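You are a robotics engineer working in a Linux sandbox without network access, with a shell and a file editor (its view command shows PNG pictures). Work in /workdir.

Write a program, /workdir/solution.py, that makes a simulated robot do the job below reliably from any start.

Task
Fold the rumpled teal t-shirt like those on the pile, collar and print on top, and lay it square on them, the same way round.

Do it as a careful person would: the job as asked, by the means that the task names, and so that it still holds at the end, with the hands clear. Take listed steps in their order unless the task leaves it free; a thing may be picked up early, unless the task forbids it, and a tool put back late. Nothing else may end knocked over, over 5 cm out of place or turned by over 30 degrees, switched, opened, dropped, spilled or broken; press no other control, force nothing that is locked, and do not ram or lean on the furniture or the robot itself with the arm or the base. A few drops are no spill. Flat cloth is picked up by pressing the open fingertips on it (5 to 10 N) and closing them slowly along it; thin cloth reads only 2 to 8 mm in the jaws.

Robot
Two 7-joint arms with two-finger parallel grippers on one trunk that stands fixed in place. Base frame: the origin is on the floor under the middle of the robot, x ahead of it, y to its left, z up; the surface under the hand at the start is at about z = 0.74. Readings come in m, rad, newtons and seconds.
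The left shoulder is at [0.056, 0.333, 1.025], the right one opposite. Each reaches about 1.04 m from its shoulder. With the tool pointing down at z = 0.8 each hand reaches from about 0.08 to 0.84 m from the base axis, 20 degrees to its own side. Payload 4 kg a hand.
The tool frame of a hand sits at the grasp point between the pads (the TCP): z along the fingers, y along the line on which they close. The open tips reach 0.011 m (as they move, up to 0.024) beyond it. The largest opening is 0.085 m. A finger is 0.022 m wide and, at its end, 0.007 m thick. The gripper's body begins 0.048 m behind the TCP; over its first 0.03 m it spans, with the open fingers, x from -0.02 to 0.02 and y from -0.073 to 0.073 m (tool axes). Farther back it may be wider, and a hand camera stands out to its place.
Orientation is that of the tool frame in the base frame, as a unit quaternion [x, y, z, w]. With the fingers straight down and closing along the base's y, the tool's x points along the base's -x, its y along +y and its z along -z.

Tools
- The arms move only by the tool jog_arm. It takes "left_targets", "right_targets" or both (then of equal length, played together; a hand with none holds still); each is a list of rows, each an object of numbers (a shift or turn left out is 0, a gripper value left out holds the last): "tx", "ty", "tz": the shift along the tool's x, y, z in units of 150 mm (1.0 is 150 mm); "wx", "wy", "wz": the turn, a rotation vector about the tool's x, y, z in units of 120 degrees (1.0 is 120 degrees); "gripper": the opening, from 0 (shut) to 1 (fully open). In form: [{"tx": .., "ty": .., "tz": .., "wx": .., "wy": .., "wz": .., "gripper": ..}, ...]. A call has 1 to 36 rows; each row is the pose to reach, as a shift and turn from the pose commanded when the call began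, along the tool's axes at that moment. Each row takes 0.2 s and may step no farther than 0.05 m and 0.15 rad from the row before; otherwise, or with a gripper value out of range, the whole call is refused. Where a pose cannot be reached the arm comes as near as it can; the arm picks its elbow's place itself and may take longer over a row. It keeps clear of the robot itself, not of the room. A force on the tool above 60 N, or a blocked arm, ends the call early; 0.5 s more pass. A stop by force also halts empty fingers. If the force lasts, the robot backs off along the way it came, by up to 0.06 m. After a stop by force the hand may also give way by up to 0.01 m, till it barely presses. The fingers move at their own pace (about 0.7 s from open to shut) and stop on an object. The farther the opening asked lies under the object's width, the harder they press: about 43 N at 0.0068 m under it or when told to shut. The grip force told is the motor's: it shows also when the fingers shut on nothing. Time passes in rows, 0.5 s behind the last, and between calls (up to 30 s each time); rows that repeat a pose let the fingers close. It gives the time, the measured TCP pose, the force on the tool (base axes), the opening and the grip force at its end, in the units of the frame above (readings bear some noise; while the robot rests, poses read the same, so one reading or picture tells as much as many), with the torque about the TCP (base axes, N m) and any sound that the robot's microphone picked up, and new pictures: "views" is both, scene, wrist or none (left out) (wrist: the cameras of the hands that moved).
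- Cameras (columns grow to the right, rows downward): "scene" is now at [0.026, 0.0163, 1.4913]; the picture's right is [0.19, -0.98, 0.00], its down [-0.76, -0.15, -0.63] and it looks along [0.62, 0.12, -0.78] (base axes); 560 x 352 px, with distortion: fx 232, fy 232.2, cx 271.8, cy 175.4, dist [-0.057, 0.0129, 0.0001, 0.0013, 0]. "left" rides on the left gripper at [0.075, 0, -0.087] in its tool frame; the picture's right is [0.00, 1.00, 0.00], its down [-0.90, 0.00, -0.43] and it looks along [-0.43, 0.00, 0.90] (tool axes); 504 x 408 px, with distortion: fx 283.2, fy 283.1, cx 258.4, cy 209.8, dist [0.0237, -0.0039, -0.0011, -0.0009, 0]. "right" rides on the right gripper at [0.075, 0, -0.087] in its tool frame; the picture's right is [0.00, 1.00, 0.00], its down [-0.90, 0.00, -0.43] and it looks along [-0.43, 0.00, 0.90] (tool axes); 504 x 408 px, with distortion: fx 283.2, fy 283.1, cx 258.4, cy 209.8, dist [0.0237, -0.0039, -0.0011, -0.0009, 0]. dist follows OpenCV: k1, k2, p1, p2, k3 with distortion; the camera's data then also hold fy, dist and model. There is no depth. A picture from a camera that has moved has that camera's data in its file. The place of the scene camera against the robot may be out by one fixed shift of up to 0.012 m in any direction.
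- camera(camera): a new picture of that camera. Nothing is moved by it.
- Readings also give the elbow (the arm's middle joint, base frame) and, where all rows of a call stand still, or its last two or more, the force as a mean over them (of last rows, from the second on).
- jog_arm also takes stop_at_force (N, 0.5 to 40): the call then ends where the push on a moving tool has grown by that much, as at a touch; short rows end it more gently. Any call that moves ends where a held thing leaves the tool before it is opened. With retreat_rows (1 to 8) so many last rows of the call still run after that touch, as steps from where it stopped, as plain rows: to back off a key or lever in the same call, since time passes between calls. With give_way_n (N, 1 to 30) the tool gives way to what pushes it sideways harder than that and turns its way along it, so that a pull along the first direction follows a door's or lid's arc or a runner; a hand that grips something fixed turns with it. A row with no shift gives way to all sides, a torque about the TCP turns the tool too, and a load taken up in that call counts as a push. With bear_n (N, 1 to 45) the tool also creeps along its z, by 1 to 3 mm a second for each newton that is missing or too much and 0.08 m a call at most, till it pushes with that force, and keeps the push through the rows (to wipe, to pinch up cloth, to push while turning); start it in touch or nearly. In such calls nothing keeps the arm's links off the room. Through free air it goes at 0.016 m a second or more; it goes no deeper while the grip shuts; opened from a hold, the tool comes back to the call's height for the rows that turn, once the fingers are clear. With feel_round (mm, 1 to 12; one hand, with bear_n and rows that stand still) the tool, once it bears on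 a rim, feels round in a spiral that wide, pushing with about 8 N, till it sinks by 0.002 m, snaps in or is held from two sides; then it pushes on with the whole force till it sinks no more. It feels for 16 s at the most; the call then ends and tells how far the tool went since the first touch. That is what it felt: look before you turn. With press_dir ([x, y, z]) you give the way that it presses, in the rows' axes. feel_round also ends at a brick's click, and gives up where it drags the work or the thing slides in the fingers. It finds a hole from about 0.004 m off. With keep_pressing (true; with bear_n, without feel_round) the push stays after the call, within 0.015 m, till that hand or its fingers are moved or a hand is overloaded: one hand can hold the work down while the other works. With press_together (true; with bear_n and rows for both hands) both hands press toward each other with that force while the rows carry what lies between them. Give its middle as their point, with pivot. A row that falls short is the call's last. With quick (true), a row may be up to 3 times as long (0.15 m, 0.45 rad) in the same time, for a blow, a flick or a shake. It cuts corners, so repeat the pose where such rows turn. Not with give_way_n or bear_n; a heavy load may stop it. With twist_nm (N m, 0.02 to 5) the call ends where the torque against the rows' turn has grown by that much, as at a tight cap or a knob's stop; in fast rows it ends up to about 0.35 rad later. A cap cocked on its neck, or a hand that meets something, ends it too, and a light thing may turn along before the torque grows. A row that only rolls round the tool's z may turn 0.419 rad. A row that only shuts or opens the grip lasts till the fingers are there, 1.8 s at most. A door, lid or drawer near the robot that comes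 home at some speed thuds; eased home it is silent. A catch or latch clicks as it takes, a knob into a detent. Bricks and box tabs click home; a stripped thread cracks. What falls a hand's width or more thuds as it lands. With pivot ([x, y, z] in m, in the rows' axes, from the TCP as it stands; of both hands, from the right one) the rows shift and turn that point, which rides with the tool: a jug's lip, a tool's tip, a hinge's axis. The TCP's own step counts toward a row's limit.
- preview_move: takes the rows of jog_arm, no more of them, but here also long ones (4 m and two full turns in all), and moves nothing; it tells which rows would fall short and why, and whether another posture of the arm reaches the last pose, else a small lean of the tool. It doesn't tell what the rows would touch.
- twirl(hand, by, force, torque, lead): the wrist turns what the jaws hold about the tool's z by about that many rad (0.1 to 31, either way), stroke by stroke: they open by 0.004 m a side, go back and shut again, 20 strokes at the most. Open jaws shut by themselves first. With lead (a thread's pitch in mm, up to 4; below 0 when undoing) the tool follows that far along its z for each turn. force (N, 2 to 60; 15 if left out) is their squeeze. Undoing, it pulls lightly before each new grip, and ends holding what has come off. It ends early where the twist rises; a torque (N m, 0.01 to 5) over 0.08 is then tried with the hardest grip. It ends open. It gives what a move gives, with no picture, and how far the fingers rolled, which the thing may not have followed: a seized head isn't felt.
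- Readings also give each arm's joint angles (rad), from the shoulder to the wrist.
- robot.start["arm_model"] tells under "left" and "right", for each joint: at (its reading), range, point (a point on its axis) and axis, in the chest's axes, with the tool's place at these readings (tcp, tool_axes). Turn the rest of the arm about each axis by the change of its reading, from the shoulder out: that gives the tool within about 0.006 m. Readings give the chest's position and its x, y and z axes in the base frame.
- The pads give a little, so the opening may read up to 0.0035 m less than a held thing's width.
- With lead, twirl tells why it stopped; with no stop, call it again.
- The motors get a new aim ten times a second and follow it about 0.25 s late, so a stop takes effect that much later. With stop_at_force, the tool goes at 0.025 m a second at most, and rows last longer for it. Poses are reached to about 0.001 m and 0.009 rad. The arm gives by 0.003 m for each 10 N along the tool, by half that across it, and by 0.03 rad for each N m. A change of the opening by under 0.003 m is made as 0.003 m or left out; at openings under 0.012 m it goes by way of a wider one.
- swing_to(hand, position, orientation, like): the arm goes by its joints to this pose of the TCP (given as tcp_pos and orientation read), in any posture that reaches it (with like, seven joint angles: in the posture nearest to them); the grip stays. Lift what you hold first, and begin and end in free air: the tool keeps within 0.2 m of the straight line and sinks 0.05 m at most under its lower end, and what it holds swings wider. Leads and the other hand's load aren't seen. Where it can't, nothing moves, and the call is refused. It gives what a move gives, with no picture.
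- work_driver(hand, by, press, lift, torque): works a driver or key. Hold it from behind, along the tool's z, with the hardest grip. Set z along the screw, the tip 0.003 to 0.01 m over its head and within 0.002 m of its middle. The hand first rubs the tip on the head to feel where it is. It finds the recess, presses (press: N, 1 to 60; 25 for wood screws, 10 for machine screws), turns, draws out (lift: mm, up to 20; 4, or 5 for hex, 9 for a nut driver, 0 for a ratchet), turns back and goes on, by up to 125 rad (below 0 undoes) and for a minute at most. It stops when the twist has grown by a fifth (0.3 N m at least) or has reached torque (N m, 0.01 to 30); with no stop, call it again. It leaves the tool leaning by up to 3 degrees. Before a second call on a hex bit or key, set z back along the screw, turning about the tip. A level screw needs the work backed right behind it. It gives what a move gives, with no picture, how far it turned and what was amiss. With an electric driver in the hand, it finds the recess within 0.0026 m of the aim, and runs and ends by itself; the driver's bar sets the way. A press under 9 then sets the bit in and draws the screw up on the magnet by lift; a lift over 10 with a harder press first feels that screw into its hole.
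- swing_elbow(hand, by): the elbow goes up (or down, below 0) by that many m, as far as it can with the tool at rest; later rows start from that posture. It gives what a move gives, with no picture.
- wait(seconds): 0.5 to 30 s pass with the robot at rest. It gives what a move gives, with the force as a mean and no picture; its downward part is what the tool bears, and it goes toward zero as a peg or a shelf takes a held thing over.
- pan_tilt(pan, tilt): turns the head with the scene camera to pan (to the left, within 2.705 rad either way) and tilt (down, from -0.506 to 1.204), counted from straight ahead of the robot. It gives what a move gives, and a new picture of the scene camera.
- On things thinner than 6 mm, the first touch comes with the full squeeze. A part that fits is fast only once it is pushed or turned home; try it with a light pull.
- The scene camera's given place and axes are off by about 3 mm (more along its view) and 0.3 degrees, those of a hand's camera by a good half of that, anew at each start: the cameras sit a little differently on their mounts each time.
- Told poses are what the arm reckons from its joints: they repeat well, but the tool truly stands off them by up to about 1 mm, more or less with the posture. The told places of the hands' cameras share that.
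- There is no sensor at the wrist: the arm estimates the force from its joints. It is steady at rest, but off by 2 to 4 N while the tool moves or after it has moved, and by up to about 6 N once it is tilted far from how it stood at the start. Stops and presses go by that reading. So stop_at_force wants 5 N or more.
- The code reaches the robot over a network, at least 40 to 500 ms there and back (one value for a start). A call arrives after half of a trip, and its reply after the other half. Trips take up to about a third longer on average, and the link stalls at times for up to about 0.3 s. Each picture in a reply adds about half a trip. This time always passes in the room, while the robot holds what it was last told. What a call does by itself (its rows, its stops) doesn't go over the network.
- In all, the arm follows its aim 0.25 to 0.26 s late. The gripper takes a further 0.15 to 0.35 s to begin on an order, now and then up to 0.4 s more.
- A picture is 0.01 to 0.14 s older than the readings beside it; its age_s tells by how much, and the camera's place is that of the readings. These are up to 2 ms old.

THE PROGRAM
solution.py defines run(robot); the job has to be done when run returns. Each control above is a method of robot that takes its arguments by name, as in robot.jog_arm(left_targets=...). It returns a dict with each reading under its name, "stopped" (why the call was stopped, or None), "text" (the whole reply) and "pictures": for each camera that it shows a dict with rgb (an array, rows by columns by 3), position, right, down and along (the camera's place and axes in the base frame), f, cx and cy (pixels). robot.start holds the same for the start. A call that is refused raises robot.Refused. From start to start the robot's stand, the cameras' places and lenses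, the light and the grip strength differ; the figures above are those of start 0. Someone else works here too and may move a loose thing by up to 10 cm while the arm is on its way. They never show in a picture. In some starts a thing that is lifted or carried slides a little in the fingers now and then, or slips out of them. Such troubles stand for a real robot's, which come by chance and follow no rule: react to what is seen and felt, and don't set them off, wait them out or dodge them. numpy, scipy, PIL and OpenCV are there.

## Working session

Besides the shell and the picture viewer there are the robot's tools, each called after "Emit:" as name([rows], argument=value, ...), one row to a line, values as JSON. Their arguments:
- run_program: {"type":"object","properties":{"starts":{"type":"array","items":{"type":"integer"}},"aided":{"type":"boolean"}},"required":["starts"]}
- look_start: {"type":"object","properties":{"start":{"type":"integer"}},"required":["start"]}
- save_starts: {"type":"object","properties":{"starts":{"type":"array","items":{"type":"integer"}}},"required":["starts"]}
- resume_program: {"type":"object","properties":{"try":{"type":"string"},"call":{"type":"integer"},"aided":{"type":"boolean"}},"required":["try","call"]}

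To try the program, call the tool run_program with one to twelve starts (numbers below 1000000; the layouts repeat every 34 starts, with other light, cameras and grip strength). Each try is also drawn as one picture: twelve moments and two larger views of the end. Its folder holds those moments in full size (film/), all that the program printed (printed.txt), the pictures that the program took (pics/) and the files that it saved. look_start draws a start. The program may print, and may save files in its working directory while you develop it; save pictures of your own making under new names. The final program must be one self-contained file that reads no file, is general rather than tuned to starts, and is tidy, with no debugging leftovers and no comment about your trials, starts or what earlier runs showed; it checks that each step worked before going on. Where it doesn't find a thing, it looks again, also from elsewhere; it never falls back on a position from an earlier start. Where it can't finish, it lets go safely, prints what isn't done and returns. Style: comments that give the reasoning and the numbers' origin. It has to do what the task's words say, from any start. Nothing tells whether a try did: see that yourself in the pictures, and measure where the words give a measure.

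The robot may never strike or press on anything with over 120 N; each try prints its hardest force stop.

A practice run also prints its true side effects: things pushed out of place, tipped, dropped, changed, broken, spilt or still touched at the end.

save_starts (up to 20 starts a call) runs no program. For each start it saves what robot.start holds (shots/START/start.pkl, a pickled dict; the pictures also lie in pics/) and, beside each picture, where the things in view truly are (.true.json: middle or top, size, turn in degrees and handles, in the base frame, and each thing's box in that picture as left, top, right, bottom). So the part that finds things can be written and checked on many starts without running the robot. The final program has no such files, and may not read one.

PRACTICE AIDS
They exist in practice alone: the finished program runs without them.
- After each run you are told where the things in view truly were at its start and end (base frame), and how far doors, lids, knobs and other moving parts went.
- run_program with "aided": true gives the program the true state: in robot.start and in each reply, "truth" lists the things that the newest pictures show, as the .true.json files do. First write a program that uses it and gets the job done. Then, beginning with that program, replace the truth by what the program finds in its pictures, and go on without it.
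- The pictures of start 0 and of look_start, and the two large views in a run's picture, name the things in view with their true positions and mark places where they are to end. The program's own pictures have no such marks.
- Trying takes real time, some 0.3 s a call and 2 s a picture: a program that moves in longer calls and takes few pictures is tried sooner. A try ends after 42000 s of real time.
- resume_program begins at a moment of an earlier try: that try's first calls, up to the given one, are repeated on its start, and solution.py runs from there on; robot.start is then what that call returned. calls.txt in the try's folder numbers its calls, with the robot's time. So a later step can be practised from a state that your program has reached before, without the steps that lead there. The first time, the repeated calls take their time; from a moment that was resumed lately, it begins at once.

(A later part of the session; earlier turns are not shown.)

```bash
cd /workdir; sed -n 321,604p dev/work.py; cat dev/w2.py
```

```text
            # A corner that lies more toward the chest than ahead belongs to a sleeve. One that lies much
            # closer than the hem is wide tells that the hand has a bunch; it had better take that one.
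            of_hem = abs(aside) < ahead
            if of_hem and 0.55 < math.hypot(ahead, aside) / (BODY * self.pile.width) < 1.15:
                self.let_go([upper])
                self.take_corner(upper, other_corner)
                return
            self.let_go([lower])
            afresh = not (afresh and of_hem)
        raise Upset("the corners of the hem do not come free")

    def print_faces_robot(self, x):
        """Whether the shirt that hangs across the table at x shows a quarter of its print or more."""
        wall = np.dstack([np.full(PLAN.shape[:2], x), PLAN[..., 1], PLAN[..., 0] + 0.4])
        view = View(wall, self.shot("scene"))
        sheet = largest(view.cloth & (np.abs(wall[..., 1] - self.mid) < 0.33) & (wall[..., 2] > self.table + 0.08))
        return (view.print & sheet).sum() > self.print_points / 4

    def spread(self, upper):
        """Hang the shirt by its hem and lay it down along the table's depth. The face that looks away
        from where the hands go comes to lie on top, so the print's side decides the way."""
        self.stage, self.collar, self.shaken = "rumpled", None, 0
        self.take_hem(upper)
        # The hem is 0.45 m wide, and a pinch may lie 0.06 m off its corner. At x = 0.62 the head sees the print.
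        span = self.stretch(np.array([0.62, self.mid]), math.pi / 2, HANG, 0, 0.33, 0.52)
        first, last = self.near + DEPTH - 0.04, max(self.near - 0.01, 0.25)
        if self.print_faces_robot(0.62):
            first, last = max(self.near + 0.03, NEAREST), first
        # Going down no faster than along, the hands keep the cloth that is laid from bunching.
        self.carry(self.abreast(first, span, HANG))
        self.carry(self.abreast(last, span, max(0.025, HANG - 0.02 - abs(last - first))))
        self.stage, self.collar = "spread", 0 if first > last else math.pi
        self.let_go(HANDS)

    def shake_out(self, chest):
        """Hang the shirt by its shoulders, drawn taut, and lay it down again the same way round. That
        takes out the shear and the pleats which the hem leaves. Returns whether the shoulders were there."""
        mask, letters = self.overlook(chest.point(0.08, 0), math.pi / 2, 0)
        ends = None if letters is None else shoulders(mask, letters, chest.angle)
        if ends is None:
            return False
        span = self.pick_up(dict(zip(HANDS, sorted(ends, key=lambda end: -end[1]))), 0)
        # The collar comes to lie 0.08 m beyond the hands, and has to stay on the table and in their reach.
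        away = math.cos(chest.angle) > 0
        if away:
            first, last = max(self.near + 0.03, NEAREST), min(self.near + DEPTH - 0.1, 0.86)
        else:
            first, last = self.near + DEPTH - 0.03, self.near + 0.11
        # The way out is shorter than the shirt, so the hem is left lying, unless that has not done it before.
        low = abs(last - first) + 0.02
        top = low if away and not self.shaken else HANG - 0.06
        self.shaken += 1
        span = self.stretch(np.array([min(first, 0.62), self.mid]), math.pi / 2, top, 0, span, 0.52)
        self.carry(self.abreast(first, span, top))
        self.carry(self.abreast(first, span, low), self.abreast(last, span, 0.02), self.abreast(last, span, 0.015),
                   pace=0.04)
        self.let_go(HANDS)
        return True

    # ---- folding

    def fold_line(self, mask, letters, angle):
        """A Box as wide as the spread shirt on the line where it is to be halved, heading for the collar,
        and the shirt's worst flaw as a share of what is allowed."""
        frame = Box(letters.mean(0), angle)
        for _ in range(3):
            # The sleeves end 0.1 m under the print.
            (left, one, stray), (right, two, other) = (edge_of(mask, frame, -0.33, -0.13, side) for side in (1, -1))
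            frame = Box(frame.middle, (one + two) / 2)
        # The print slants with the knit's rows, but more with wrinkles, so under half of its slant is followed.
        # The pinches and the bend of the fold take up 0.009 m of cloth.
        taper, climb, depth = one - two, slant(letters, frame), self.print_to_fold + 0.009
        sides = left - taper * depth / 2, taper * depth / 2 - right
        line = box_across(*[frame.point(0.4 * climb * y - depth, y) for y in sides])
        below = reach_of(mask, Box(line.middle, frame.angle + math.pi / 2), (-0.14, 0, 0.14), 1).min()
        aside, ahead = neckline(mask, frame)
        # Each limit is what would put an edge or the collar of the folded shirt out by about 0.025 m.
        flaws = (abs(line.width - BODY * self.pile.width) / 0.045,            # pleats along the body
                 abs(left - right) / 0.04,                                    # front twisted against back
                 abs(climb) / 0.17, abs(taper) / 0.3, max(stray, other) / 0.012,
                 abs(aside) / 0.025, (self.pile.length - self.print_to_fold - ahead) / 0.028,
                 (0.27 - below) / 0.08)                                       # hem turned back toward the fold
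        return line, max(flaws)

    def halve(self, chest, allowed):
        """Lift the shirt by the two ends of the cross fold and lay it down again, so that the lower
        half trails under the upper one. It ends with its collar to the left, where the pile is.
        Returns whether the shirt was spread well enough for that."""
        turned = 1 if math.cos(chest.angle) > 0 else -1
        mask, letters = self.overlook(chest.point(-0.12, 0), math.pi / 2, -turned * math.pi / 2)
        if letters is None:
            return False
        line, flaw = self.fold_line(mask, letters, chest.angle)
        if not flaw < allowed:
            return False
        yaw, across = wrap(line.angle - math.pi / 2), (1 + turned) * math.pi / 2
        span = self.pick_up({h: line.point(0, turned * SIDE[h] * (line.width / 2 - INSET)) for h in HANDS}, yaw)
        # Both halves hang clear at this height, and 0.012 m of stretch keeps the fold from sagging.
        high = self.pile.length + 0.04
        taut = max(span, BODY * self.pile.width - 2 * INSET) + 0.012
        span = self.stretch(line.middle, yaw + across, high - 0.03, yaw, span, taut)
        # The hand nearer to the robot has to stay out of the other arm's way, so the turn ends 0.17 rad
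        # short of a right angle and the right hand leans off.
        goal = Box((max(self.near + 0.24, 0.5), self.mid - 0.19 + 0.06 * turned), math.pi / 2 - 0.17 * turned)
        start, last = goal.point(high + 0.03, 0), goal.angle - math.pi / 2

        def hands(place, yaw, height, lean):
            both = pair(place, yaw + across, span, self.table + height, yaw)
            both["right"][5:] = along(yaw + math.pi / 2) * lean
            return both

        self.carry(*[hands(line.middle + (start - line.middle) * s, yaw + (last - yaw) * s, high, 0.45 * s)
                     for s in np.linspace(0, 1, 7)[1:]])
        self.carry(hands(goal.middle, last, 0.02, 0.3), pace=0.035)
        self.stage, self.collar = "halved", goal.angle
        self.let_go(HANDS)
        return True

    def half_shirt(self, mask, letters, angle):
        """A Box in the middle of the cross fold, heading for the collar and as long as the halved shirt,
        and the shirt's worst flaw as a share of what is allowed."""
        middle = letters.mean(0)
        for _ in range(2):
            below, across, stray = edge_of(mask, Box(middle, angle + math.pi / 2), -0.17, 0.17, 1)
            angle = across - math.pi / 2
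        extra, aside = below - self.print_to_fold, neckline(mask, Box(middle, angle))[0]
        # Where collar and print are out of line, both get near the middle, and the collar nearer.
        half = Box(Box(middle, angle).point(-below, 0.6 * aside), angle, self.pile.length + extra)
        # Each limit is what would put an edge or the print of the folded shirt out by about 0.025 m.
        return half, max(abs(extra) / 0.02, abs(slant(letters, half)) / 0.15, stray / 0.012, abs(aside) / 0.047)

    def stack(self, chest, allowed):
        """Hang the halved shirt by its right side fold and take it to the pile. Returns whether it was
        halved well enough for that."""
        # The pile is measured anew, as someone may have moved it meanwhile.
        self.measure_pile()
        pile = self.pile
        # The fingers open wider than for other pinches, to take up four layers.
        mask, letters = self.overlook(chest.point(0.015, -0.03), chest.angle, chest.angle, 0.06)
        if letters is None:
            return False
        half, flaw = self.half_shirt(mask, letters, chest.angle)
        if not flaw < allowed:
            return False
        # The upper pinch must take both the shoulder and the hem, which is shorter where that is longer.
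        side = 0.004 - pile.width / 2
        top = reach_of(mask, Box(half.middle, half.angle + math.pi / 2), [side], -1)[0]
        ends = {"left": min(top - 0.035, pile.length - 0.062 - abs(half.length - pile.length)), "right": 0.022}
        span = self.pick_up({h: half.point(end, side) for h, end in ends.items()}, half.angle) + 0.008
        self.stage, self.collar = "rumpled", None
        # The cross fold bulges out behind the lower pinch, so the hands go 0.014 m further ahead.
        between = sum(ends.values()) / 2
        self.lay_on_pile(half.point(between, side), half.angle, span, between - half.length / 2 + 0.014)
        return True

    def lay_on_pile(self, middle, angle, span, lengthwise):
        """Laid leftward onto the pile, the hanging shirt's lower end becomes the left flap; on the
        way back the body covers it and the right flap trails under. Both hands are then on the robot's
        left, one behind the other, and lean so that their wrists and cameras pass each other."""
        arms, pile = self.arms, self.pile

        def hands(place, angle, z, left=(0, 0), right=0., twist=0.):
            both = pair(place, angle, span, z, angle)
            both["left"][5:] = left
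            both["right"][3] += twist
            both["right"][5:] = along(angle + twist + math.pi / 2) * right
            return both

        def over(leftward, height, *leans):
            return hands(pile.point(lengthwise, leftward), pile.angle, self.pile_top + height, *leans)

        # Body, flap and sleeve hang 0.5 m long. On the way down, height and leftward place add up to
        # `line`, so that one pile's width of cloth still hangs when the flap reaches the left edge;
        # the bend of the fold takes up 0.01 m, and the cloth runs 0.025 m ahead of the hands.
        high, aloft = 0.52, np.array([0.56, self.mid + 0.03])
        line, turn_at = 1.5 * pile.width - 0.01, pile.width / 2 - 0.025
        self.carry(hands(middle, angle, self.table + 0.03), hands(aloft, angle, self.pile_top + high))
        z, swivel = self.pile_top + high, pile.angle - angle
        self.carry(*[hands(aloft, angle + swivel * s, z, (0.6 * s, 0), 0.9 * s, 0.26 * s)
                     for s in np.linspace(0, 1, 7)[1:]], over(line - high, high, (0.6, 0), 1.2, 0.26), pace=0.04)
        # A pause and a slow pace keep the cloth from swinging.
        arms.take(self.robot.wait(seconds=1))
        self.carry(over(turn_at, line - turn_at, (0.25, 0.45), 1.2, 0.26),
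                   over(turn_at, line - pile.width / 2, (0.25, 0.45), 1.2, 0.26), pace=0.028)
        # The pinched ridge falls outward when it is let go, so it ends a finger's width inside the edge.
        self.carry(over(INSET - pile.width / 2, 0.022, (0, 0.7), 0.7), pace=0.028)
        self.stage, self.pats = "stacked", [0.09, -0.02, -0.11]
        self.let_go(HANDS, park=False)
        arms.move({"left": [to(z=self.table + 0.35, lean=(0, 0))],
                   "right": [to((0.4, self.mid - 0.05), self.table + 0.25)]})

    def pat_down(self):
        """Press the left fold flat, which the laying has left standing as a loop some 0.05 m high."""
        arms, pile = self.arms, self.pile
        while self.pats:
            xy = pile.point(self.pats[0], pile.width / 2 - 0.03)
            above = to(xy, self.pile_top + 0.09, pile.angle - math.pi / 2, 0.07, (0, 0.3))
            arms.move({"left": [above, to(z=self.pile_top + 0.045)], "right": [self.park("right")] * 2})
            arms.move({"left": [to(z=self.pile_top)]}, pace=0.005, stop_at_force=8)
            arms.move({"left": [above]})
            del self.pats[0]

    def lies_square(self):
        """Whether the print lies where the pile's does, and no edge stands out over the pile's. Seen from
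        above, the higher shirt's edges seem 0.005 m further out than they are."""
        pile = self.pile
        view = View(level(self.pile_top + 0.015), self.look_at_pile())
        mask = largest(view.cloth & view.seen & pile.mask(0.2))
        letters = lettering(view, morph(mask, cv2.MORPH_ERODE, 0.02))
        if letters is None or len(letters) < 0.7 * self.print_points:
            return False
        over = np.abs(pile.local(PLAN[mask])).max(0) - np.array([pile.length, pile.width]) / 2
        shift = pile.local(letters.mean(0)) - (self.print_to_fold - pile.length / 2, 0)
        return over.max() < 0.021 and np.abs(shift).max() < 0.03 and abs(slant(letters, pile)) < 0.12

    # ---- deciding

    def late(self):
        return self.arms.read["clock"] - self.robot.start["clock"] > PATIENCE

    def go_on(self, chest):
        """Take a spread or halved shirt one step further. Returns whether it lay well enough for that.
        More is let pass as the means to better it run out."""
        if self.stage == "halved":
            return self.stack(chest, 2.5 if self.late() else 1)
        return (self.shaken > 0 and self.halve(chest, 0.85 + 0.15 * self.shaken)
                or self.shaken < 3 and self.shake_out(chest)
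                or self.late() and self.halve(chest, 2.5))

    def next_step(self):
        """Look how the shirt lies and take it one step further, or else begin a new round."""
        if self.stage == "unseen":
            self.survey()
            return
        found = None
        if self.stage == "stacked":
            self.pat_down()
            if self.lies_square():
                self.stage = "done"
                return
        else:
            found = self.find_shirt()
            if not found and self.lies_square():
                raise Lost("the shirt is neither on the table nor on the pile")
        # A step that has failed twice running is not tried a third time.
        if found and self.stage != "rumpled" and self.setbacks < 2:
            letters = lettering(*found)
            if letters is not None and self.go_on(Box(letters.mean(0), self.collar)):
                return
        if self.late():
            raise OutOfTime()
        if self.stage != "rumpled":
            print(f"The shirt is not {self.stage} neatly; beginning anew.")
        self.spread(self.take_chest() if found else self.take_off_pile())


UNDONE = {"unseen": "the shirt and the pile were not found",
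          "rumpled": "the shirt is neither folded nor laid square on the pile",
          "spread": "the shirt lies on the table, not folded",
          "halved": "the shirt lies on the table, folded once only",
          "stacked": "the shirt lies on the pile, but not neatly"}


def run(robot):
    job = Job(robot)
    troubles = (Upset, robot.Refused)
    while job.stage != "done" and job.setbacks < 6:
        try:
            if job.setbacks:
                job.put_down()
            job.next_step()
            job.setbacks = 0
        except troubles as trouble:
            job.setbacks += 1
            print(f"Setback: {trouble}")
        except OutOfTime:
            break
    if job.stage == "done":
        print("The shirt lies folded and square on the pile.")
        return
    for step in (job.put_down, job.clear_view):
        with contextlib.suppress(*troubles):
            step()
    print(f"Not done: {UNDONE[job.stage]}.")


# ================================================================ development log (changes no decision)
import time, sys
T0, NOTE, LOG, V = time.time(), [0], open("log.txt", "w"), {}
def r3(*v): return np.round(np.hstack(v).astype(float), 3).tolist()
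class Spy:
    def __init__(s, robot): s.r, s.start, s.Refused, s.n = robot, robot.start, robot.Refused, 0
    def call(s, name, **k):
        extra = name == "jog_arm" and "views" not in k
        if extra: k["views"] = "scene"
        r = getattr(s.r, name)(**k); s.n += 1
        if extra: r = dict(r); r["pictures"] = {}
        t = " ".join(f"{h[0].upper()}{r3(r[h + '_tcp_pos'])} F{np.round(r[h + '_wrist_force']).astype(int).tolist()} o{r[h + '_opening'] * 1000:.1f}" for h in HANDS if h + "_tcp_pos" in r)
        LOG.write(f"{s.n} [{r.get('clock')}|{time.time() - T0:.0f}] {t} {r.get('stopped') or ''}\n")
        LOG.write(f"      q {[np.round(r.get(h + '_joint angles', 0), 2).tolist() for h in HANDS]}\n"); LOG.flush()
        return r
    def jog_arm(s, **k): return s.call("jog_arm", **k)
    def swing_to(s, **k): return s.call("swing_to", **k)
    def pan_tilt(s, **k): return s.call("pan_tilt", **k)
    def wait(s, **k): return s.call("wait", **k)
def note(name, view, points=(), lines=()):
    im, nearest = None, np.full(PLAN.shape[:2], np.inf)
    for picture, hidden in view.shots:
        shown = lay_out(picture, picture["rgb"], view.points); distance = np.linalg.norm(view.points - picture["position"], axis=-1)
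        better = (lay_out(picture, ~hidden, view.points) > 0.5) & (distance < nearest); nearest[better] = distance[better]
        im = shown if im is None else np.where(better[..., None], shown, im)
    im = (255 * (im / 255.) ** 0.7).astype(np.uint8)
    im[view.cloth & ~morph(view.cloth, cv2.MORPH_ERODE, CELL)] = (255, 80, 80)
    im[~view.seen] //= 2
    px = lambda p: tuple(int(v) for v in ((np.array(p[:2]) - PLAN[0, 0]) / CELL)[::-1])
    for k, p in enumerate(points): cv2.circle(im, px(p), 4, [(255, 255, 0), (0, 90, 255), (255, 0, 255), (255, 128, 0)][k % 4], 2)
    for l in lines: cv2.polylines(im, [np.array([px(p) for p in l])], False, (255, 255, 0), 1)
    im = np.ascontiguousarray(im[::-1, ::-1][30:420, 30:540])
    cv2.putText(im, f"{NOTE[0]} {name}", (3, 16), 0, 0.6, (255, 0, 0), 2)
    cv2.imwrite(f"n{NOTE[0]:02d}_{name.split()[0]}.png", im[..., ::-1]); NOTE[0] += 1
LAST = {}
def say(*a): LOG.write("== " + " ".join(map(str, a)) + "\n"); LOG.flush()
def after(owner, name, report):
    f = owner[name] if isinstance(owner, dict) else getattr(owner, name); code = f.__code__
    def g(*a, **k):
        got, old = {}, sys.gettrace()
        def tracer(frame, event, arg):
            if frame.f_code is not code: return None
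            sys.settrace(lambda *x: None); frame.f_trace_lines = False
            def local(fr, ev, ar):
                if ev == "return": got.update(fr.f_locals)
                return local
            return local
        sys.settrace(tracer)
        try: out = f(*a, **k)
        except Upset as e: say(name, "raised", repr(e)[:150]); raise
        finally:
            if old is None: sys.settrace(None)
        try: report(type("L", (), got), out)
        except Exception as e: say("report", name, repr(e))
        return out
    if isinstance(owner, dict): owner[name] = g
    else: setattr(owner, name, g)
def _pile(l, out):
    j = l.self; note("pile", l.view, [l.letters.mean(0)], [np.vstack([j.pile.corners()] * 2)])
    say("table", r3(j.table, j.near, j.right), "pile", r3(j.pile_top, j.pile.middle, j.pile.angle, j.pile.length, j.pile.width, j.print_to_fold, j.print_points))
def _square(l, out):
    note("end", l.view, [], [np.vstack([l.pile.corners()] * 2)]); h = np.array([l.pile.length, l.pile.width]) / 2; o = l.pile.local(PLAN[l.mask])
    say("square?", out, "far,left,near,right", r3(o.max(0) - h, -o.min(0) - h), "print", r3(l.shift, slant(l.letters, l.pile), len(l.letters) / l.self.print_points))
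after(Job, "overlook", lambda l, o: LAST.update(view=l.view))
after(globals(), "shoulders", lambda l, o: (say("shoulders", bool(o), r3(l.collar), o and r3(np.linalg.norm(o[0] - o[1]))), note("shoulders", LAST["view"], [l.middle, *(o or [])])))
after(Job, "fold_line", lambda l, o: (say("flat", r3(o[1]), "width,twist,climb,taper,stray,aside,ahead,below", np.round(l.flaws, 2).tolist(), "w", r3(l.line.width)), note("flat", LAST["view"], [l.letters.mean(0)], [l.line.corners()])))
after(Job, "half_shirt", lambda l, o: (say("half", r3(o[1]), "extra,climb,stray,aside", r3(l.extra, slant(l.letters, l.half), l.stray, l.aside)), note("half", LAST["view"], [l.middle], [[l.half.point(0, 0.25), l.half.point(0, -0.25)]])))
after(Job, "lies_square", _square); after(Job, "measure_pile", _pile)
after(Job, "close_on", lambda l, o: say("grip", [round(l.arms.opening(h) * 1000, 1) for h in l.points]))
after(Job, "stretch", lambda l, o: say("span", round(o, 3)))
after(Job, "take_corner", lambda l, o: (note("corner", l.view, [l.tip]), l.tries_left < 2 and say("MISSED", 2 - l.tries_left)))
after(Job, "check_unmoved", lambda l, o: LOG.write(f"      fresh {area(l.fresh):.4f}\n"))
after(Job, "chest", lambda l, o: l.view.points[0, 0, 2] > 0 and note("chest", l.view, [o[0]]))
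after(Job, "print_faces_robot", lambda l, o: note(f"hang {(l.view.print & l.sheet).sum()}", l.view))
after(Job, "take_hem", lambda l, o: say("hem", r3(l.ahead, l.aside), "tries", l._ + 1))
for _n in ("spread", "shake_out", "halve", "stack", "pat_down", "put_down", "take_off_pile"):
    after(Job, _n, lambda l, o, _n=_n: say(_n, "->", o, l.self.stage, round(l.self.arms.read["clock"])))
_run = run
def run(robot):
    globals().update({k: v for k, v in V.items() if k.isupper()})
    _run(Spy(robot))
```

```bash
cd /workdir; ls runs; ls runs/015* | head -40; cat dev/g1.py dev/g2.py dev/v14.py dev/w1.py dev/k1.py
```

```text
002_start1
004_start1
005_start1
005_start12
005_start13
005_start3
005_start4
005_start7
006_start1
006_start3
006_start4
006_start5
006_start7
007_start0
007_start1
007_start10
007_start11
007_start2
007_start3
007_start4
007_start5
007_start6
007_start7
007_start8
007_start9
008_start0
008_start1
008_start10
008_start11
008_start2
008_start3
008_start4
008_start5
008_start6
008_start7
008_start8
008_start9
009_start0
009_start1
009_start10
009_start11
009_start2
009_start3
009_start4
009_start5
009_start6
009_start7
009_start8
009_start9
010_start0
010_start1
010_start2
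010_start3
010_start4
011_start14
011_start15
011_start16
011_start17
011_start18
011_start19
011_start20
011_start21
011_start22
011_start23
011_start24
011_start25
012_start0
012_start1
012_start2
012_start24
012_start3
012_start4
013_start14
013_start16
013_start26
013_start27
013_start28
013_start29
013_start30
013_start31
013_start32
013_start33
013_start34
013_start35
014_start14
014_start16
014_start26
014_start27
014_start28
014_start29
014_start30
014_start31
014_start32
014_start33
014_start34
014_start35
015_start118
015_start119
015_start120
015_start121
015_start122
015_start123
015_start124
015_start125
015_start126
015_start127
015_start128
015_start129
runs/015_start118:
calls.txt
film
film.png
log.txt
n00_pile.png
n01_chest.png
n02_chest.png
n03_corner.png
n04_corner.png
n05_corner.png
n06_hang.png
n07_shoulders.png
n08_flat.png
n09_pile.png
n10_half.png
n11_end.png
pics
printed.txt
solution.py

runs/015_start119:
calls.txt
film
film.png
log.txt
n00_pile.png
n01_chest.png
n02_chest.png
n03_corner.png
n04_corner.png
n05_corner.png
n06_hang.png
n07_shoulders.png
n08_flat.png
n09_pile.png
n10_half.png
n11_end.png
pics
printed.txt
from feat import *
exec(open('work.py').read())
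class R: pass
def flaws_of(f,*a):
    got={}
    def tr(fr,ev,ar):
        if fr.f_code is not f.__code__: return None
        def loc(fr,ev,ar):
            if ev=='return': got.update(fr.f_locals)
            return loc
        return loc
    sys.settrace(tr)
    try: out=f(*a)
    finally: sys.settrace(None)
    return out,got
for s in sys.argv[2].split(','):
    run=f'/workdir/runs/{sys.argv[1]}_start{s}'; O=overlooks(run)
    j=Job.__new__(Job); j.pile=Box(pile_of(run)[:2],0,0.358,0.284); j.print_to_fold=0.165
    print('start',s,len(O))
    v,m=view_of(run,O[min(1,len(O)-1)]); ANG=0 if lettering(v,m).mean(0)[0]>PLAN[m].mean(0)[0] else math.pi
    for k,pair in enumerate(O):
        v,m=view_of(run,pair); P=lettering(v,m)
        if P is None: print('  no print'); continue
        mid=P.mean(0); b=box_round(m,0)
        if k<2:
            ang=ANG
            e=shoulders(m,P,ang)
            (line,fl),g=flaws_of(Job.fold_line,j,m,P,ang)
            print('  flat',k,round(area(m),3),'ang',round(ang),'sh',None if e is None else round(np.linalg.norm(e[0]-e[1]),3),'flaw',round(fl,2),np.round(g['flaws'],2))
        else:
            (half,fl),g=flaws_of(Job.half_shirt,j,m,P,math.pi/2)
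            print('  half',k,round(area(m),3),'flaw',round(fl,2),np.round([g['extra'],slant(P,half),g['stray'],g['aside']],3))
from feat import *
exec(open('work.py').read())
exec(open('g1.py').read().split("class R: pass")[1].split("for s in sys")[0])
import pickle
rows=[]
for run in sorted(glob.glob('/workdir/runs/01[45]_start*')):
    O=overlooks(run); j=Job.__new__(Job); j.pile=Box(pile_of(run)[:2],0,0.358,0.284); j.print_to_fold=0.165
    yaw=lambda pair:heading(-load(pair[0])['down'])
    for k,pair in enumerate(O):
        a,b=load(pair[0])['position'],load(pair[1])['position']
        if k and abs(yaw(pair)-math.pi/2)<0.5 and abs(a[1]-b[1])>0.2:
            v,m=view_of(run,pair); P=lettering(v,m)
            if P is None or area(m)>0.2: continue
            v0,m0=view_of(run,O[k-1]); P0=lettering(v0,m0); ang=0 if P0.mean(0)[0]>PLAN[m0].mean(0)[0] else math.pi
            (line,fl),g=flaws_of(Job.fold_line,j,m0,P0,ang); (half,f2),h=flaws_of(Job.half_shirt,j,m,P,math.pi/2)
            ah=neckline(m,Box(P.mean(0),half.angle))[1]
            fr=Box(half.middle,half.angle+math.pi/2); sh=reach_of(m,fr,(0.135,-0.135),-1)
            print(run[-12:].strip('/s'),'away' if ang==0 else 'TOWARD','x',round(line.middle[0],2),'flat ahead',round(g['ahead'],3),'w',round(line.width,3),'twist',round(g['left']-g['right'],3),'| half below',round(h['below'],3),'ahead',round(ah,3),'L',round(h['below']+ah,3),'sh',sh.round(3),'aside',round(h['aside'],3),'flataside',round(g['aside'],3))
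import sys,glob,re
from PIL import Image,ImageDraw
run=f'/workdir/runs/{sys.argv[1]}_start{sys.argv[2]}'; a,b=map(int,sys.argv[3].split(':'))
fs=[f for f in sorted(glob.glob(run+'/pics/*_scene.png')) if a<=int(f.split('/')[-1][:3])<=b]
w,h=400,290; cols=5
S=Image.new('RGB',(w*cols,h*-(-len(fs)//cols)))
for k,f in enumerate(fs):
    im=Image.open(f).convert('RGB').crop((70,20,470,310)); ImageDraw.Draw(im).text((3,3),f.split('/')[-1][:3],fill=(255,0,0)); S.paste(im,(w*(k%cols),h*(k//cols)))
S.save('t.png')

# ===== mock harness
import time, traceback
V={}
_run=run
def r3(*v): return np.round(np.hstack(v).astype(float), 3).tolist()
def wrap_method(name, show=None):
    f=getattr(Job,name)
    def g(self,*a,**k):
        try: out=f(self,*a,**k)
        except (Upset,) as e:
            print('   [',name,'raised',repr(e),']'); raise
        print('   [',name,round(self.arms.read['clock']),self.stage, show(self,out) if show else (out if isinstance(out,(bool,np.bool_,str,float)) else ''),']'); return out
    setattr(Job,name,g)
for n in ('survey','spread','shake_out','halve','stack','pat_down','lies_square','put_down','take_off_pile','take_chest','take_hem','stretch'): wrap_method(n)
wrap_method('fold_line',lambda s,o:r3(o[0].width,o[1])); wrap_method('half_shirt',lambda s,o:r3(o[0].length,o[1]))
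wrap_method('measure_pile',lambda s,o:r3(s.pile.middle,s.pile.length,s.pile.width,s.print_to_fold,s.print_points,s.pile_top))
def run(robot):
    globals().update({k:v for k,v in V.items() if k.isupper()})
    survey=Job.survey
    def sv(job):
        survey(job); c=robot.c
        if V.get('flat'):
            c.x[:,0]=job.near+0.355+V['flat']*(0.34-c.U[:,1]); c.x[:,1]=job.mid-V['flat']*c.U[:,0]; c.x[:,2]=0.745+c.U[:,2]*c.th*0.55; c.x[:,1]+=V.get('shear',0)*(0.34-c.U[:,1]); c.v[:]=0; robot.quiet=0; robot.wait(1)
            job.stage,job.collar='spread',0 if V['flat']>0 else math.pi
    Job.survey=sv
    if V.get('hook'): exec(V['hook'],globals(),{'robot':robot})
    _run(robot)
from run import *
S=cat('core.py','work.py','w1.py')
J=[((S,0,0),dict(name='a',V=dict(flat=1,PATIENCE=10))),((S,14,0),dict(name='b',V=dict(flat=-1,PATIENCE=10)))]
many(J)
for j in J: print(open(f"/tmp/m/{j[1]['name']}/printed.txt").read())
sheet([f"/tmp/m/{j[1]['name']}/top.png" for j in J],HERE+'/t.png' if 0 else '/workdir/dev/t.png',2)
```

```bash
cd /workdir/dev; time python g2.py 2>&1 | tail -40; grep -h "== square\|== half\|== table" ../runs/015_start*/log.txt | head -80
```

```text
014_start14 TOWARD x 0.56 flat ahead 0.184 w 0.439 twist -0.03 | half below 0.171 ahead 0.197 L 0.367 sh [0.344 0.333] aside -0.005 flataside 0.01
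014_start16 away x 0.52 flat ahead 0.179 w 0.434 twist 0.018 | half below 0.162 ahead 0.198 L 0.36 sh [0.326 0.333] aside 0.015 flataside 0.01
014_start26 away x 0.52 flat ahead 0.175 w 0.45 twist 0.006 | half below 0.169 ahead 0.188 L 0.357 sh [0.344 0.32 ] aside -0.015 flataside -0.015
014_start28 away x 0.55 flat ahead 0.151 w 0.441 twist -0.069 | half below 0.175 ahead 0.167 L 0.342 sh [0.323 0.321] aside -0.06 flataside -0.02
014_start29 TOWARD x 0.57 flat ahead 0.178 w 0.363 twist -0.01 | half below 0.174 ahead 0.178 L 0.352 sh [0.339 0.315] aside -0.02 flataside 0.005
014_start30 away x 0.55 flat ahead 0.179 w 0.46 twist -0.017 | half below 0.173 ahead 0.189 L 0.362 sh [0.342 0.323] aside -0.035 flataside 0.0
014_start31 away x 0.55 flat ahead 0.159 w 0.406 twist 0.001 | half below 0.171 ahead 0.184 L 0.355 sh [0.33  0.307] aside 0.0 flataside 0.035
014_start32 TOWARD x 0.54 flat ahead 0.16 w 0.385 twist 0.065 | half below 0.169 ahead 0.167 L 0.335 sh [0.307 0.304] aside 0.03 flataside 0.03
014_start34 away x 0.57 flat ahead 0.181 w 0.426 twist 0.001 | half below 0.149 ahead 0.2 L 0.349 sh [0.345 0.34 ] aside 0.035 flataside 0.01
014_start35 away x 0.53 flat ahead 0.174 w 0.442 twist -0.007 | half below 0.173 ahead 0.192 L 0.365 sh [0.328 0.343] aside 0.0 flataside -0.005
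015_start118 away x 0.6 flat ahead 0.173 w 0.438 twist -0.002 | half below 0.165 ahead 0.182 L 0.347 sh [0.333 0.329] aside 0.025 flataside 0.015
015_start119 away x 0.57 flat ahead 0.183 w 0.457 twist 0.016 | half below 0.172 ahead 0.196 L 0.368 sh [0.338 0.34 ] aside 0.005 flataside 0.0
015_start120 TOWARD x 0.65 flat ahead 0.169 w 0.427 twist 0.006 | half below 0.176 ahead 0.185 L 0.362 sh [0.326 0.337] aside 0.02 flataside 0.005
015_start121 TOWARD x 0.56 flat ahead 0.189 w 0.474 twist -0.004 | half below 0.194 ahead 0.199 L 0.393 sh [0.362 0.355] aside 0.005 flataside 0.005
015_start121 away x 0.54 flat ahead 0.18 w 0.459 twist -0.031 | half below 0.167 ahead 0.191 L 0.358 sh [0.312 0.338] aside 0.0 flataside -0.005
015_start122 away x 0.56 flat ahead 0.184 w 0.456 twist -0.02 | half below 0.179 ahead 0.204 L 0.383 sh [0.354 0.351] aside -0.005 flataside 0.005
015_start123 TOWARD x 0.65 flat ahead 0.172 w 0.469 twist 0.039 | half below 0.172 ahead 0.195 L 0.367 sh [0.335 0.336] aside 0.015 flataside 0.0
015_start124 away x 0.54 flat ahead 0.176 w 0.468 twist -0.019 | half below 0.189 ahead 0.194 L 0.383 sh [0.346 0.358] aside 0.0 flataside 0.0
015_start124 TOWARD x 0.58 flat ahead 0.186 w 0.465 twist -0.0 | half below 0.192 ahead 0.194 L 0.386 sh [0.355 0.355] aside 0.02 flataside 0.02
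015_start125 away x 0.59 flat ahead 0.168 w 0.425 twist 0.01 | half below 0.16 ahead 0.185 L 0.346 sh [0.327 0.322] aside 0.005 flataside 0.01
015_start126 away x 0.54 flat ahead 0.173 w 0.446 twist -0.001 | half below 0.161 ahead 0.198 L 0.359 sh [0.327 0.339] aside 0.02 flataside 0.01
015_start127 away x 0.57 flat ahead 0.178 w 0.46 twist -0.008 | half below 0.166 ahead 0.192 L 0.359 sh [0.335 0.329] aside -0.02 flataside 0.0
015_start128 TOWARD x 0.58 flat ahead 0.163 w 0.458 twist -0.068 | half below 0.18 ahead 0.179 L 0.358 sh [0.328 0.333] aside -0.045 flataside -0.025
== table [0.739, 0.255, -0.368] pile [0.777, 0.453, 0.469, 0.0, 0.356, 0.284, 0.162, 795.0]
== table [0.739, 0.255, -0.368] pile [0.777, 0.452, 0.469, 0.009, 0.356, 0.282, 0.163, 762.0]
== half [0.638] extra,climb,stray,aside [0.002, 0.005, 0.001, 0.03]
== square? True far,left,near,right [0.004, 0.005, -0.0, 0.004] print [0.006, -0.023, -0.045, 0.915]
== table [0.739, 0.293, -0.373] pile [0.777, 0.498, 0.469, 0.0, 0.356, 0.284, 0.163, 751.0]
== table [0.739, 0.293, -0.373] pile [0.777, 0.497, 0.468, 0.01, 0.356, 0.284, 0.164, 758.0]
== half [0.416] extra,climb,stray,aside [0.008, 0.002, 0.002, 0.0]
== square? True far,left,near,right [0.021, -0.001, 0.001, 0.002] print [0.015, -0.014, 0.014, 0.959]
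== table [0.739, 0.248, -0.31] pile [0.773, 0.451, 0.52, 0.0, 0.359, 0.286, 0.162, 781.0]
== table [0.739, 0.248, -0.31] pile [0.773, 0.451, 0.52, 0.0, 0.359, 0.286, 0.164, 674.0]
== half [0.632] extra,climb,stray,aside [0.013, 0.019, 0.002, 0.02]
== square? True far,left,near,right [0.007, 0.014, 0.009, 0.002] print [0.015, -0.024, -0.04, 0.866]
== table [0.739, 0.19, -0.373] pile [0.771, 0.4, 0.469, 0.0, 0.356, 0.284, 0.163, 690.0]
== table [0.739, 0.19, -0.373] pile [0.771, 0.4, 0.469, 0.0, 0.356, 0.284, 0.163, 693.0]
== half [1.554] extra,climb,stray,aside [0.031, 0.011, 0.002, 0.005]
== table [0.739, 0.19, -0.373] pile [0.771, 0.4, 0.469, 0.0, 0.356, 0.284, 0.162, 708.0]
== half [0.362] extra,climb,stray,aside [0.005, -0.054, 0.001, 0.0]
== square? True far,left,near,right [0.007, -0.001, 0.007, 0.002] print [0.014, -0.009, -0.087, 0.908]
== table [0.739, 0.288, -0.36] pile [0.775, 0.502, 0.475, 0.012, 0.356, 0.284, 0.164, 732.0]
== table [0.739, 0.288, -0.36] pile [0.775, 0.502, 0.475, 0.011, 0.356, 0.284, 0.163, 725.0]
== half [0.792] extra,climb,stray,aside [0.016, 0.021, 0.002, -0.005]
== square? True far,left,near,right [0.014, 0.005, 0.005, -0.005] print [0.023, -0.0, -0.001, 0.952]
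== table [0.739, 0.25, -0.31] pile [0.773, 0.453, 0.52, 0.01, 0.359, 0.284, 0.161, 834.0]
== table [0.739, 0.25, -0.31] pile [0.773, 0.453, 0.52, 0.01, 0.359, 0.284, 0.162, 840.0]
== half [0.506] extra,climb,stray,aside [0.01, 0.002, 0.001, 0.015]
== square? True far,left,near,right [0.012, 0.009, 0.001, 0.002] print [0.013, -0.024, -0.063, 0.876]
== table [0.739, 0.19, -0.36] pile [0.773, 0.4, 0.469, 0.0, 0.356, 0.284, 0.163, 669.0]
== table [0.739, 0.19, -0.36] pile [0.773, 0.397, 0.47, 0.0, 0.356, 0.281, 0.165, 674.0]
== half [1.209] extra,climb,stray,aside [0.024, 0.01, 0.002, 0.0]
== table [0.739, 0.19, -0.36] pile [0.773, 0.397, 0.469, 0.0, 0.356, 0.284, 0.165, 644.0]
== half [1.348] extra,climb,stray,aside [0.027, -0.038, 0.001, 0.02]
== square? False far,left,near,right [0.019, 0.002, 0.004, 0.007] print [0.034, -0.024, 0.034, 1.065]
== table [0.739, 0.235, -0.32] pile [0.773, 0.45, 0.523, 0.011, 0.355, 0.284, 0.161, 845.0]
== table [0.739, 0.235, -0.32] pile [0.773, 0.449, 0.523, 0.01, 0.356, 0.284, 0.161, 835.0]
== half [0.374] extra,climb,stray,aside [-0.001, 0.056, 0.001, 0.005]
== square? True far,left,near,right [-0.006, 0.006, 0.006, 0.007] print [-0.0, -0.011, -0.018, 0.914]
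== table [0.739, 0.193, -0.363] pile [0.777, 0.401, 0.47, 0.0, 0.354, 0.281, 0.163, 639.0]
== table [0.739, 0.193, -0.363] pile [0.777, 0.401, 0.47, 0.0, 0.354, 0.281, 0.163, 634.0]
== half [0.426] extra,climb,stray,aside [-0.001, -0.032, 0.001, 0.02]
== square? True far,left,near,right [0.009, 0.002, -0.001, 0.002] print [0.015, -0.019, -0.043, 1.032]
== table [0.739, 0.245, -0.32] pile [0.775, 0.453, 0.518, 0.0, 0.356, 0.286, 0.161, 783.0]
== table [0.739, 0.245, -0.32] pile [0.775, 0.454, 0.519, 0.0, 0.359, 0.284, 0.162, 791.0]
== half [0.426] extra,climb,stray,aside [0.005, 0.016, 0.001, -0.02]
== square? True far,left,near,right [0.009, -0.003, -0.006, 0.002] print [0.018, 0.004, -0.009, 0.933]
== table [0.739, 0.198, -0.365] pile [0.773, 0.399, 0.468, 0.0, 0.359, 0.286, 0.165, 670.0]
== table [0.739, 0.198, -0.365] pile [0.773, 0.399, 0.468, 0.0, 0.359, 0.286, 0.165, 668.0]
== half [0.957] extra,climb,stray,aside [0.015, 0.028, 0.001, -0.045]
== square? True far,left,near,right [0.007, -0.001, 0.002, 0.007] print [0.027, 0.018, 0.031, 0.97]
== table [0.74, 0.203, -0.36] pile [0.774, 0.401, 0.471, 0.0, 0.359, 0.284, 0.166, 610.0]
real	0m16.608s
user	0m14.854s
sys	0m1.764s
```

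```bash
cd /workdir/runs; for s in 121 125 128 124 129; do echo "--- $s"; grep "^==" 015_start$s/log.txt | grep -v "== grip\|== span\|== table" | cut -c1-170; done
```

```text
--- 121
== hem [0.254, 0.017] tries 1
== spread -> None spread 114
== shoulders True [0.185] [0.268]
== shake_out -> True spread 148
== flat [1.153] width,twist,climb,taper,stray,aside,ahead,below [0.14, 1.15, 0.42, 0.33, 0.15, 1.0, 0.99, -0.33] w [0.46]
== halve -> False spread 152
== shoulders True [0.172] [0.359]
== shake_out -> True spread 185
== flat [0.444] width,twist,climb,taper,stray,aside,ahead,below [0.44, 0.09, 0.1, 0.05, 0.2, 0.2, 0.2, -0.39] w [0.474]
== halve -> True halved 218
== half [1.554] extra,climb,stray,aside [0.031, 0.011, 0.002, 0.005]
== stack -> False halved 226
== hem [0.3, -0.193] tries 1
== spread -> None spread 309
== hem [0.302, -0.206] tries 1
== spread -> None spread 392
== hem [0.372, 0.089] tries 1
== spread -> None spread 471
== shoulders False [0.265] None
== shake_out -> False spread 476
== hem [0.294, -0.239] tries 1
== spread -> None spread 557
== shoulders True [0.158] [0.358]
== shake_out -> True spread 589
== flat [0.809] width,twist,climb,taper,stray,aside,ahead,below [0.1, 0.81, 0.75, 0.08, 0.17, 0.0, 0.54, 0.19] w [0.459]
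== halve -> True halved 618
== half [0.362] extra,climb,stray,aside [0.005, -0.054, 0.001, 0.0]
== stack -> True stacked 658
== pat_down -> None stacked 676
== square? True far,left,near,right [0.007, -0.001, 0.007, 0.002] print [0.014, -0.009, -0.087, 0.908]
--- 125
== hem [0.376, 0.172] tries 1
== spread -> None spread 121
== shoulders True [0.165] [0.302]
== shake_out -> True spread 156
== flat [1.724] width,twist,climb,taper,stray,aside,ahead,below [0.42, 1.72, 0.1, 0.31, 0.14, 0.4, 1.52, -0.68] w [0.436]
== halve -> False spread 162
== shoulders True [0.159] [0.332]
== shake_out -> True spread 195
== flat [1.462] width,twist,climb,taper,stray,aside,ahead,below [0.22, 1.46, 0.4, 0.21, 0.28, 0.4, 1.46, -0.25] w [0.445]
== halve -> False spread 200
== shoulders True [0.156] [0.341]
== shake_out -> True spread 235
== flat [1.382] width,twist,climb,taper,stray,aside,ahead,below [0.02, 1.01, 0.02, 0.01, 0.12, 0.8, 1.38, -0.38] w [0.456]
== halve -> False spread 240
== hem [0.239, -0.157] tries 1
== spread -> None spread 338
== shoulders True [0.182] [0.253]
== shake_out -> True spread 371
== flat [2.198] width,twist,climb,taper,stray,aside,ahead,below [2.2, 1.7, 0.54, 0.62, 0.12, 0.6, 1.37, -0.69] w [0.356]
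== halve -> False spread 376
== shoulders True [0.168] [0.256]
== shake_out -> True spread 411
== flat [2.2] width,twist,climb,taper,stray,aside,ahead,below [2.2, 0.99, 0.76, 0.08, 0.09, 0.2, 1.05, 0.08] w [0.356]
== halve -> False spread 417
== shoulders True [0.169] [0.266]
== shake_out -> True spread 451
== flat [1.903] width,twist,climb,taper,stray,aside,ahead,below [1.9, 0.88, 0.69, 0.09, 0.21, 0.4, 1.03, -0.13] w [0.369]
== halve -> False spread 456
== hem [0.305, 0.17] tries 1
== spread -> None spread 543
== shoulders True [0.168] [0.311]
== shake_out -> True spread 575
== flat [0.958] width,twist,climb,taper,stray,aside,ahead,below [0.66, 0.28, 0.01, 0.2, 0.13, 0.2, 0.96, -0.69] w [0.425]
== halve -> True halved 607
== half [0.374] extra,climb,stray,aside [-0.001, 0.056, 0.001, 0.005]
== stack -> True stacked 649
== pat_down -> None stacked 667
== square? True far,left,near,right [-0.006, 0.006, 0.006, 0.007] print [-0.0, -0.011, -0.018, 0.914]
--- 128
== hem [0.316, -0.173] tries 1
== spread -> None spread 132
== shoulders True [0.173] [0.347]
== shake_out -> True spread 169
== flat [1.498] width,twist,climb,taper,stray,aside,ahead,below [0.39, 1.5, 0.32, 0.21, 0.17, 0.0, 0.81, -0.08] w [0.441]
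== halve -> False spread 175
== shoulders True [0.173] [0.357]
== shake_out -> True spread 213
== flat [1.229] width,twist,climb,taper,stray,aside,ahead,below [0.21, 1.23, 0.04, 0.38, 0.2, 0.4, 0.72, 0.3] w [0.449]
== halve -> False spread 219
== shoulders True [0.175] [0.349]
== shake_out -> True spread 257
== flat [1.307] width,twist,climb,taper,stray,aside,ahead,below [0.24, 1.31, 0.25, 0.35, 0.12, 1.0, 0.99, 0.4] w [0.447]
== halve -> False spread 262
== hem [0.344, -0.164] tries 2
== spread -> None spread 388
== shoulders True [0.157] [0.312]
== shake_out -> True spread 425
== flat [1.89] width,twist,climb,taper,stray,aside,ahead,below [0.63, 1.89, 0.32, 0.36, 0.94, 0.6, 1.25, -0.04] w [0.43]
== halve -> False spread 431
== shoulders True [0.157] [0.338]
== shake_out -> True spread 466
== flat [1.464] width,twist,climb,taper,stray,aside,ahead,below [0.38, 1.46, 0.09, 0.18, 0.31, 1.2, 1.17, -0.25] w [0.441]
== halve -> False spread 471
== shoulders True [0.161] [0.343]
== shake_out -> True spread 507
== flat [1.691] width,twist,climb,taper,stray,aside,ahead,below [0.0, 1.69, 0.22, 0.07, 0.13, 1.0, 1.08, -0.38] w [0.458]
== halve -> False spread 513
== flat [1.689] width,twist,climb,taper,stray,aside,ahead,below [0.0, 1.69, 0.17, 0.06, 0.15, 1.2, 1.12, -0.38] w [0.458]
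== halve -> True halved 544
== half [0.957] extra,climb,stray,aside [0.015, 0.028, 0.001, -0.045]
== stack -> True stacked 592
== pat_down -> None stacked 613
== square? True far,left,near,right [0.007, -0.001, 0.002, 0.007] print [0.027, 0.018, 0.031, 0.97]
--- 124
== hem [0.264, -0.148] tries 1
== spread -> None spread 110
== shoulders True [0.149] [0.317]
== shake_out -> True spread 139
== flat [1.596] width,twist,climb,taper,stray,aside,ahead,below [0.63, 1.6, 0.11, 0.62, 0.24, 0.6, 1.16, -0.34] w [0.426]
== halve -> False spread 143
== shoulders True [0.161] [0.353]
== shake_out -> True spread 172
== flat [0.628] width,twist,climb,taper,stray,aside,ahead,below [0.31, 0.47, 0.19, 0.19, 0.41, 0.0, 0.63, 0.28] w [0.468]
== halve -> True halved 201
== half [1.209] extra,climb,stray,aside [0.024, 0.01, 0.002, 0.0]
== stack -> False halved 208
== hem [0.308, 0.068] tries 1
== spread -> None spread 285
== shoulders False [0.243] None
== shake_out -> False spread 289
== hem [0.369, -0.171] tries 2
== spread -> None spread 390
== shoulders False [0.288] None
== shake_out -> False spread 395
== hem [0.285, -0.057] tries 2
== spread -> None spread 498
== shoulders True [0.197] [0.337]
== shake_out -> True spread 528
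== flat [0.8] width,twist,climb,taper,stray,aside,ahead,below [0.34, 0.03, 0.04, 0.28, 0.21, 0.8, 0.18, -0.42] w [0.465]
== halve -> True halved 558
== half [1.348] extra,climb,stray,aside [0.027, -0.038, 0.001, 0.02]
== stack -> True stacked 598
== pat_down -> None stacked 616
== square? False far,left,near,right [0.019, 0.002, 0.004, 0.007] print [0.034, -0.024, 0.034, 1.065]
== put_down -> None stacked 624
--- 129
== hem [0.269, -0.194] tries 1
== spread -> None spread 125
== shoulders True [0.155] [0.326]
== shake_out -> True spread 162
== flat [0.874] width,twist,climb,taper,stray,aside,ahead,below [0.77, 0.87, 0.12, 0.31, 0.22, 0.2, 0.69, -0.19] w [0.419]
== stretch raised Upset('stopped in row 4 (right hand): the held thing left the tool; the commanded pose is now the measured one')
== halve raised Upset('stopped in row 4 (right hand): the held thing left the tool; the commanded pose is now the measured one')
== put_down -> None rumpled 192
== hem [0.45, 0.136] tries 1
== spread -> None spread 282
== shoulders False [0.31] None
== shake_out -> False spread 288
== hem [0.395, 0.141] tries 3
== spread -> None spread 450
== shoulders False [0.225] None
== shake_out -> False spread 455
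== stretch raised Upset('stopped in row 28 (left hand): the held thing left the tool; the commanded pose is now the measured one')
== take_hem raised Upset('stopped in row 28 (left hand): the held thing left the tool; the commanded pose is now the measured one')
== spread raised Upset('stopped in row 28 (left hand): the held thing left the tool; the commanded pose is now the measured one')
== put_down -> None rumpled 515
== put_down -> None rumpled 521
```

```bash
cd /workdir/dev; python g2.py > /tmp/g2.txt; python - <<'E'
import re,numpy as np
R=[]
for l in open('/tmp/g2.txt'):
    g=lambda k,n=0: float(re.findall(k+r' (-?[\d.]+)',l)[n])
    R.append([g('flat ahead'),g(' w'),abs(g('twist')),'TOWARD' in l,g('below'),g(' L'),l.startswith('015')])
R=np.array(R,float)
for name,y in (('L',R[:,5]),('below',R[:,4])):
  for cols in ([],[0],[1],[0,1],[0,1,3],[0,3],[0,1,2],[0,1,2,3]):
    X=np.c_[np.ones(len(R)),R[:,cols]-R[:,cols].mean(0)]
    b=np.linalg.lstsq(X,y,rcond=None)[0]; H=X@np.linalg.pinv(X); loo=(y-X@b)/(1-np.diag(H))
    print(name,cols,b.round(3),'loo sd',loo.std().round(4),'max',abs(loo).max().round(3))
print(R.mean(0))
E
```

```text
L [] [0.361] loo sd 0.0146 max 0.033
L [0] [0.361 1.036] loo sd 0.0112 max 0.021
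L [1] [0.361 0.338] loo sd 0.0125 max 0.029
L [0, 1] [0.361 0.776 0.234] loo sd 0.0098 max 0.017
L [0, 1, 3] [0.361 0.725 0.263 0.007] loo sd 0.0093 max 0.021
L [0, 3] [0.361 1.025 0.005] loo sd 0.0117 max 0.023
L [0, 1, 2] [ 0.361  0.722  0.24  -0.037] loo sd 0.0103 max 0.02
L [0, 1, 2, 3] [ 0.361  0.483  0.299 -0.155  0.01 ] loo sd 0.0093 max 0.019
below [] [0.172] loo sd 0.0105 max 0.024
below [0] [0.172 0.193] loo sd 0.011 max 0.026
below [1] [0.172 0.139] loo sd 0.0107 max 0.022
below [0, 1] [0.172 0.045 0.133] loo sd 0.0115 max 0.026
below [0, 1, 3] [ 0.172 -0.034  0.178  0.011] loo sd 0.0099 max 0.019
below [0, 3] [0.172 0.169 0.01 ] loo sd 0.0103 max 0.023
below [0, 1, 2] [0.172 0.193 0.116 0.102] loo sd 0.0115 max 0.025
below [0, 1, 2, 3] [ 0.172 -0.105  0.189 -0.045  0.012] loo sd 0.0102 max 0.019
[0.17452174 0.44121739 0.01947826 0.34782609 0.17213043 0.36143478
 0.56521739]
```

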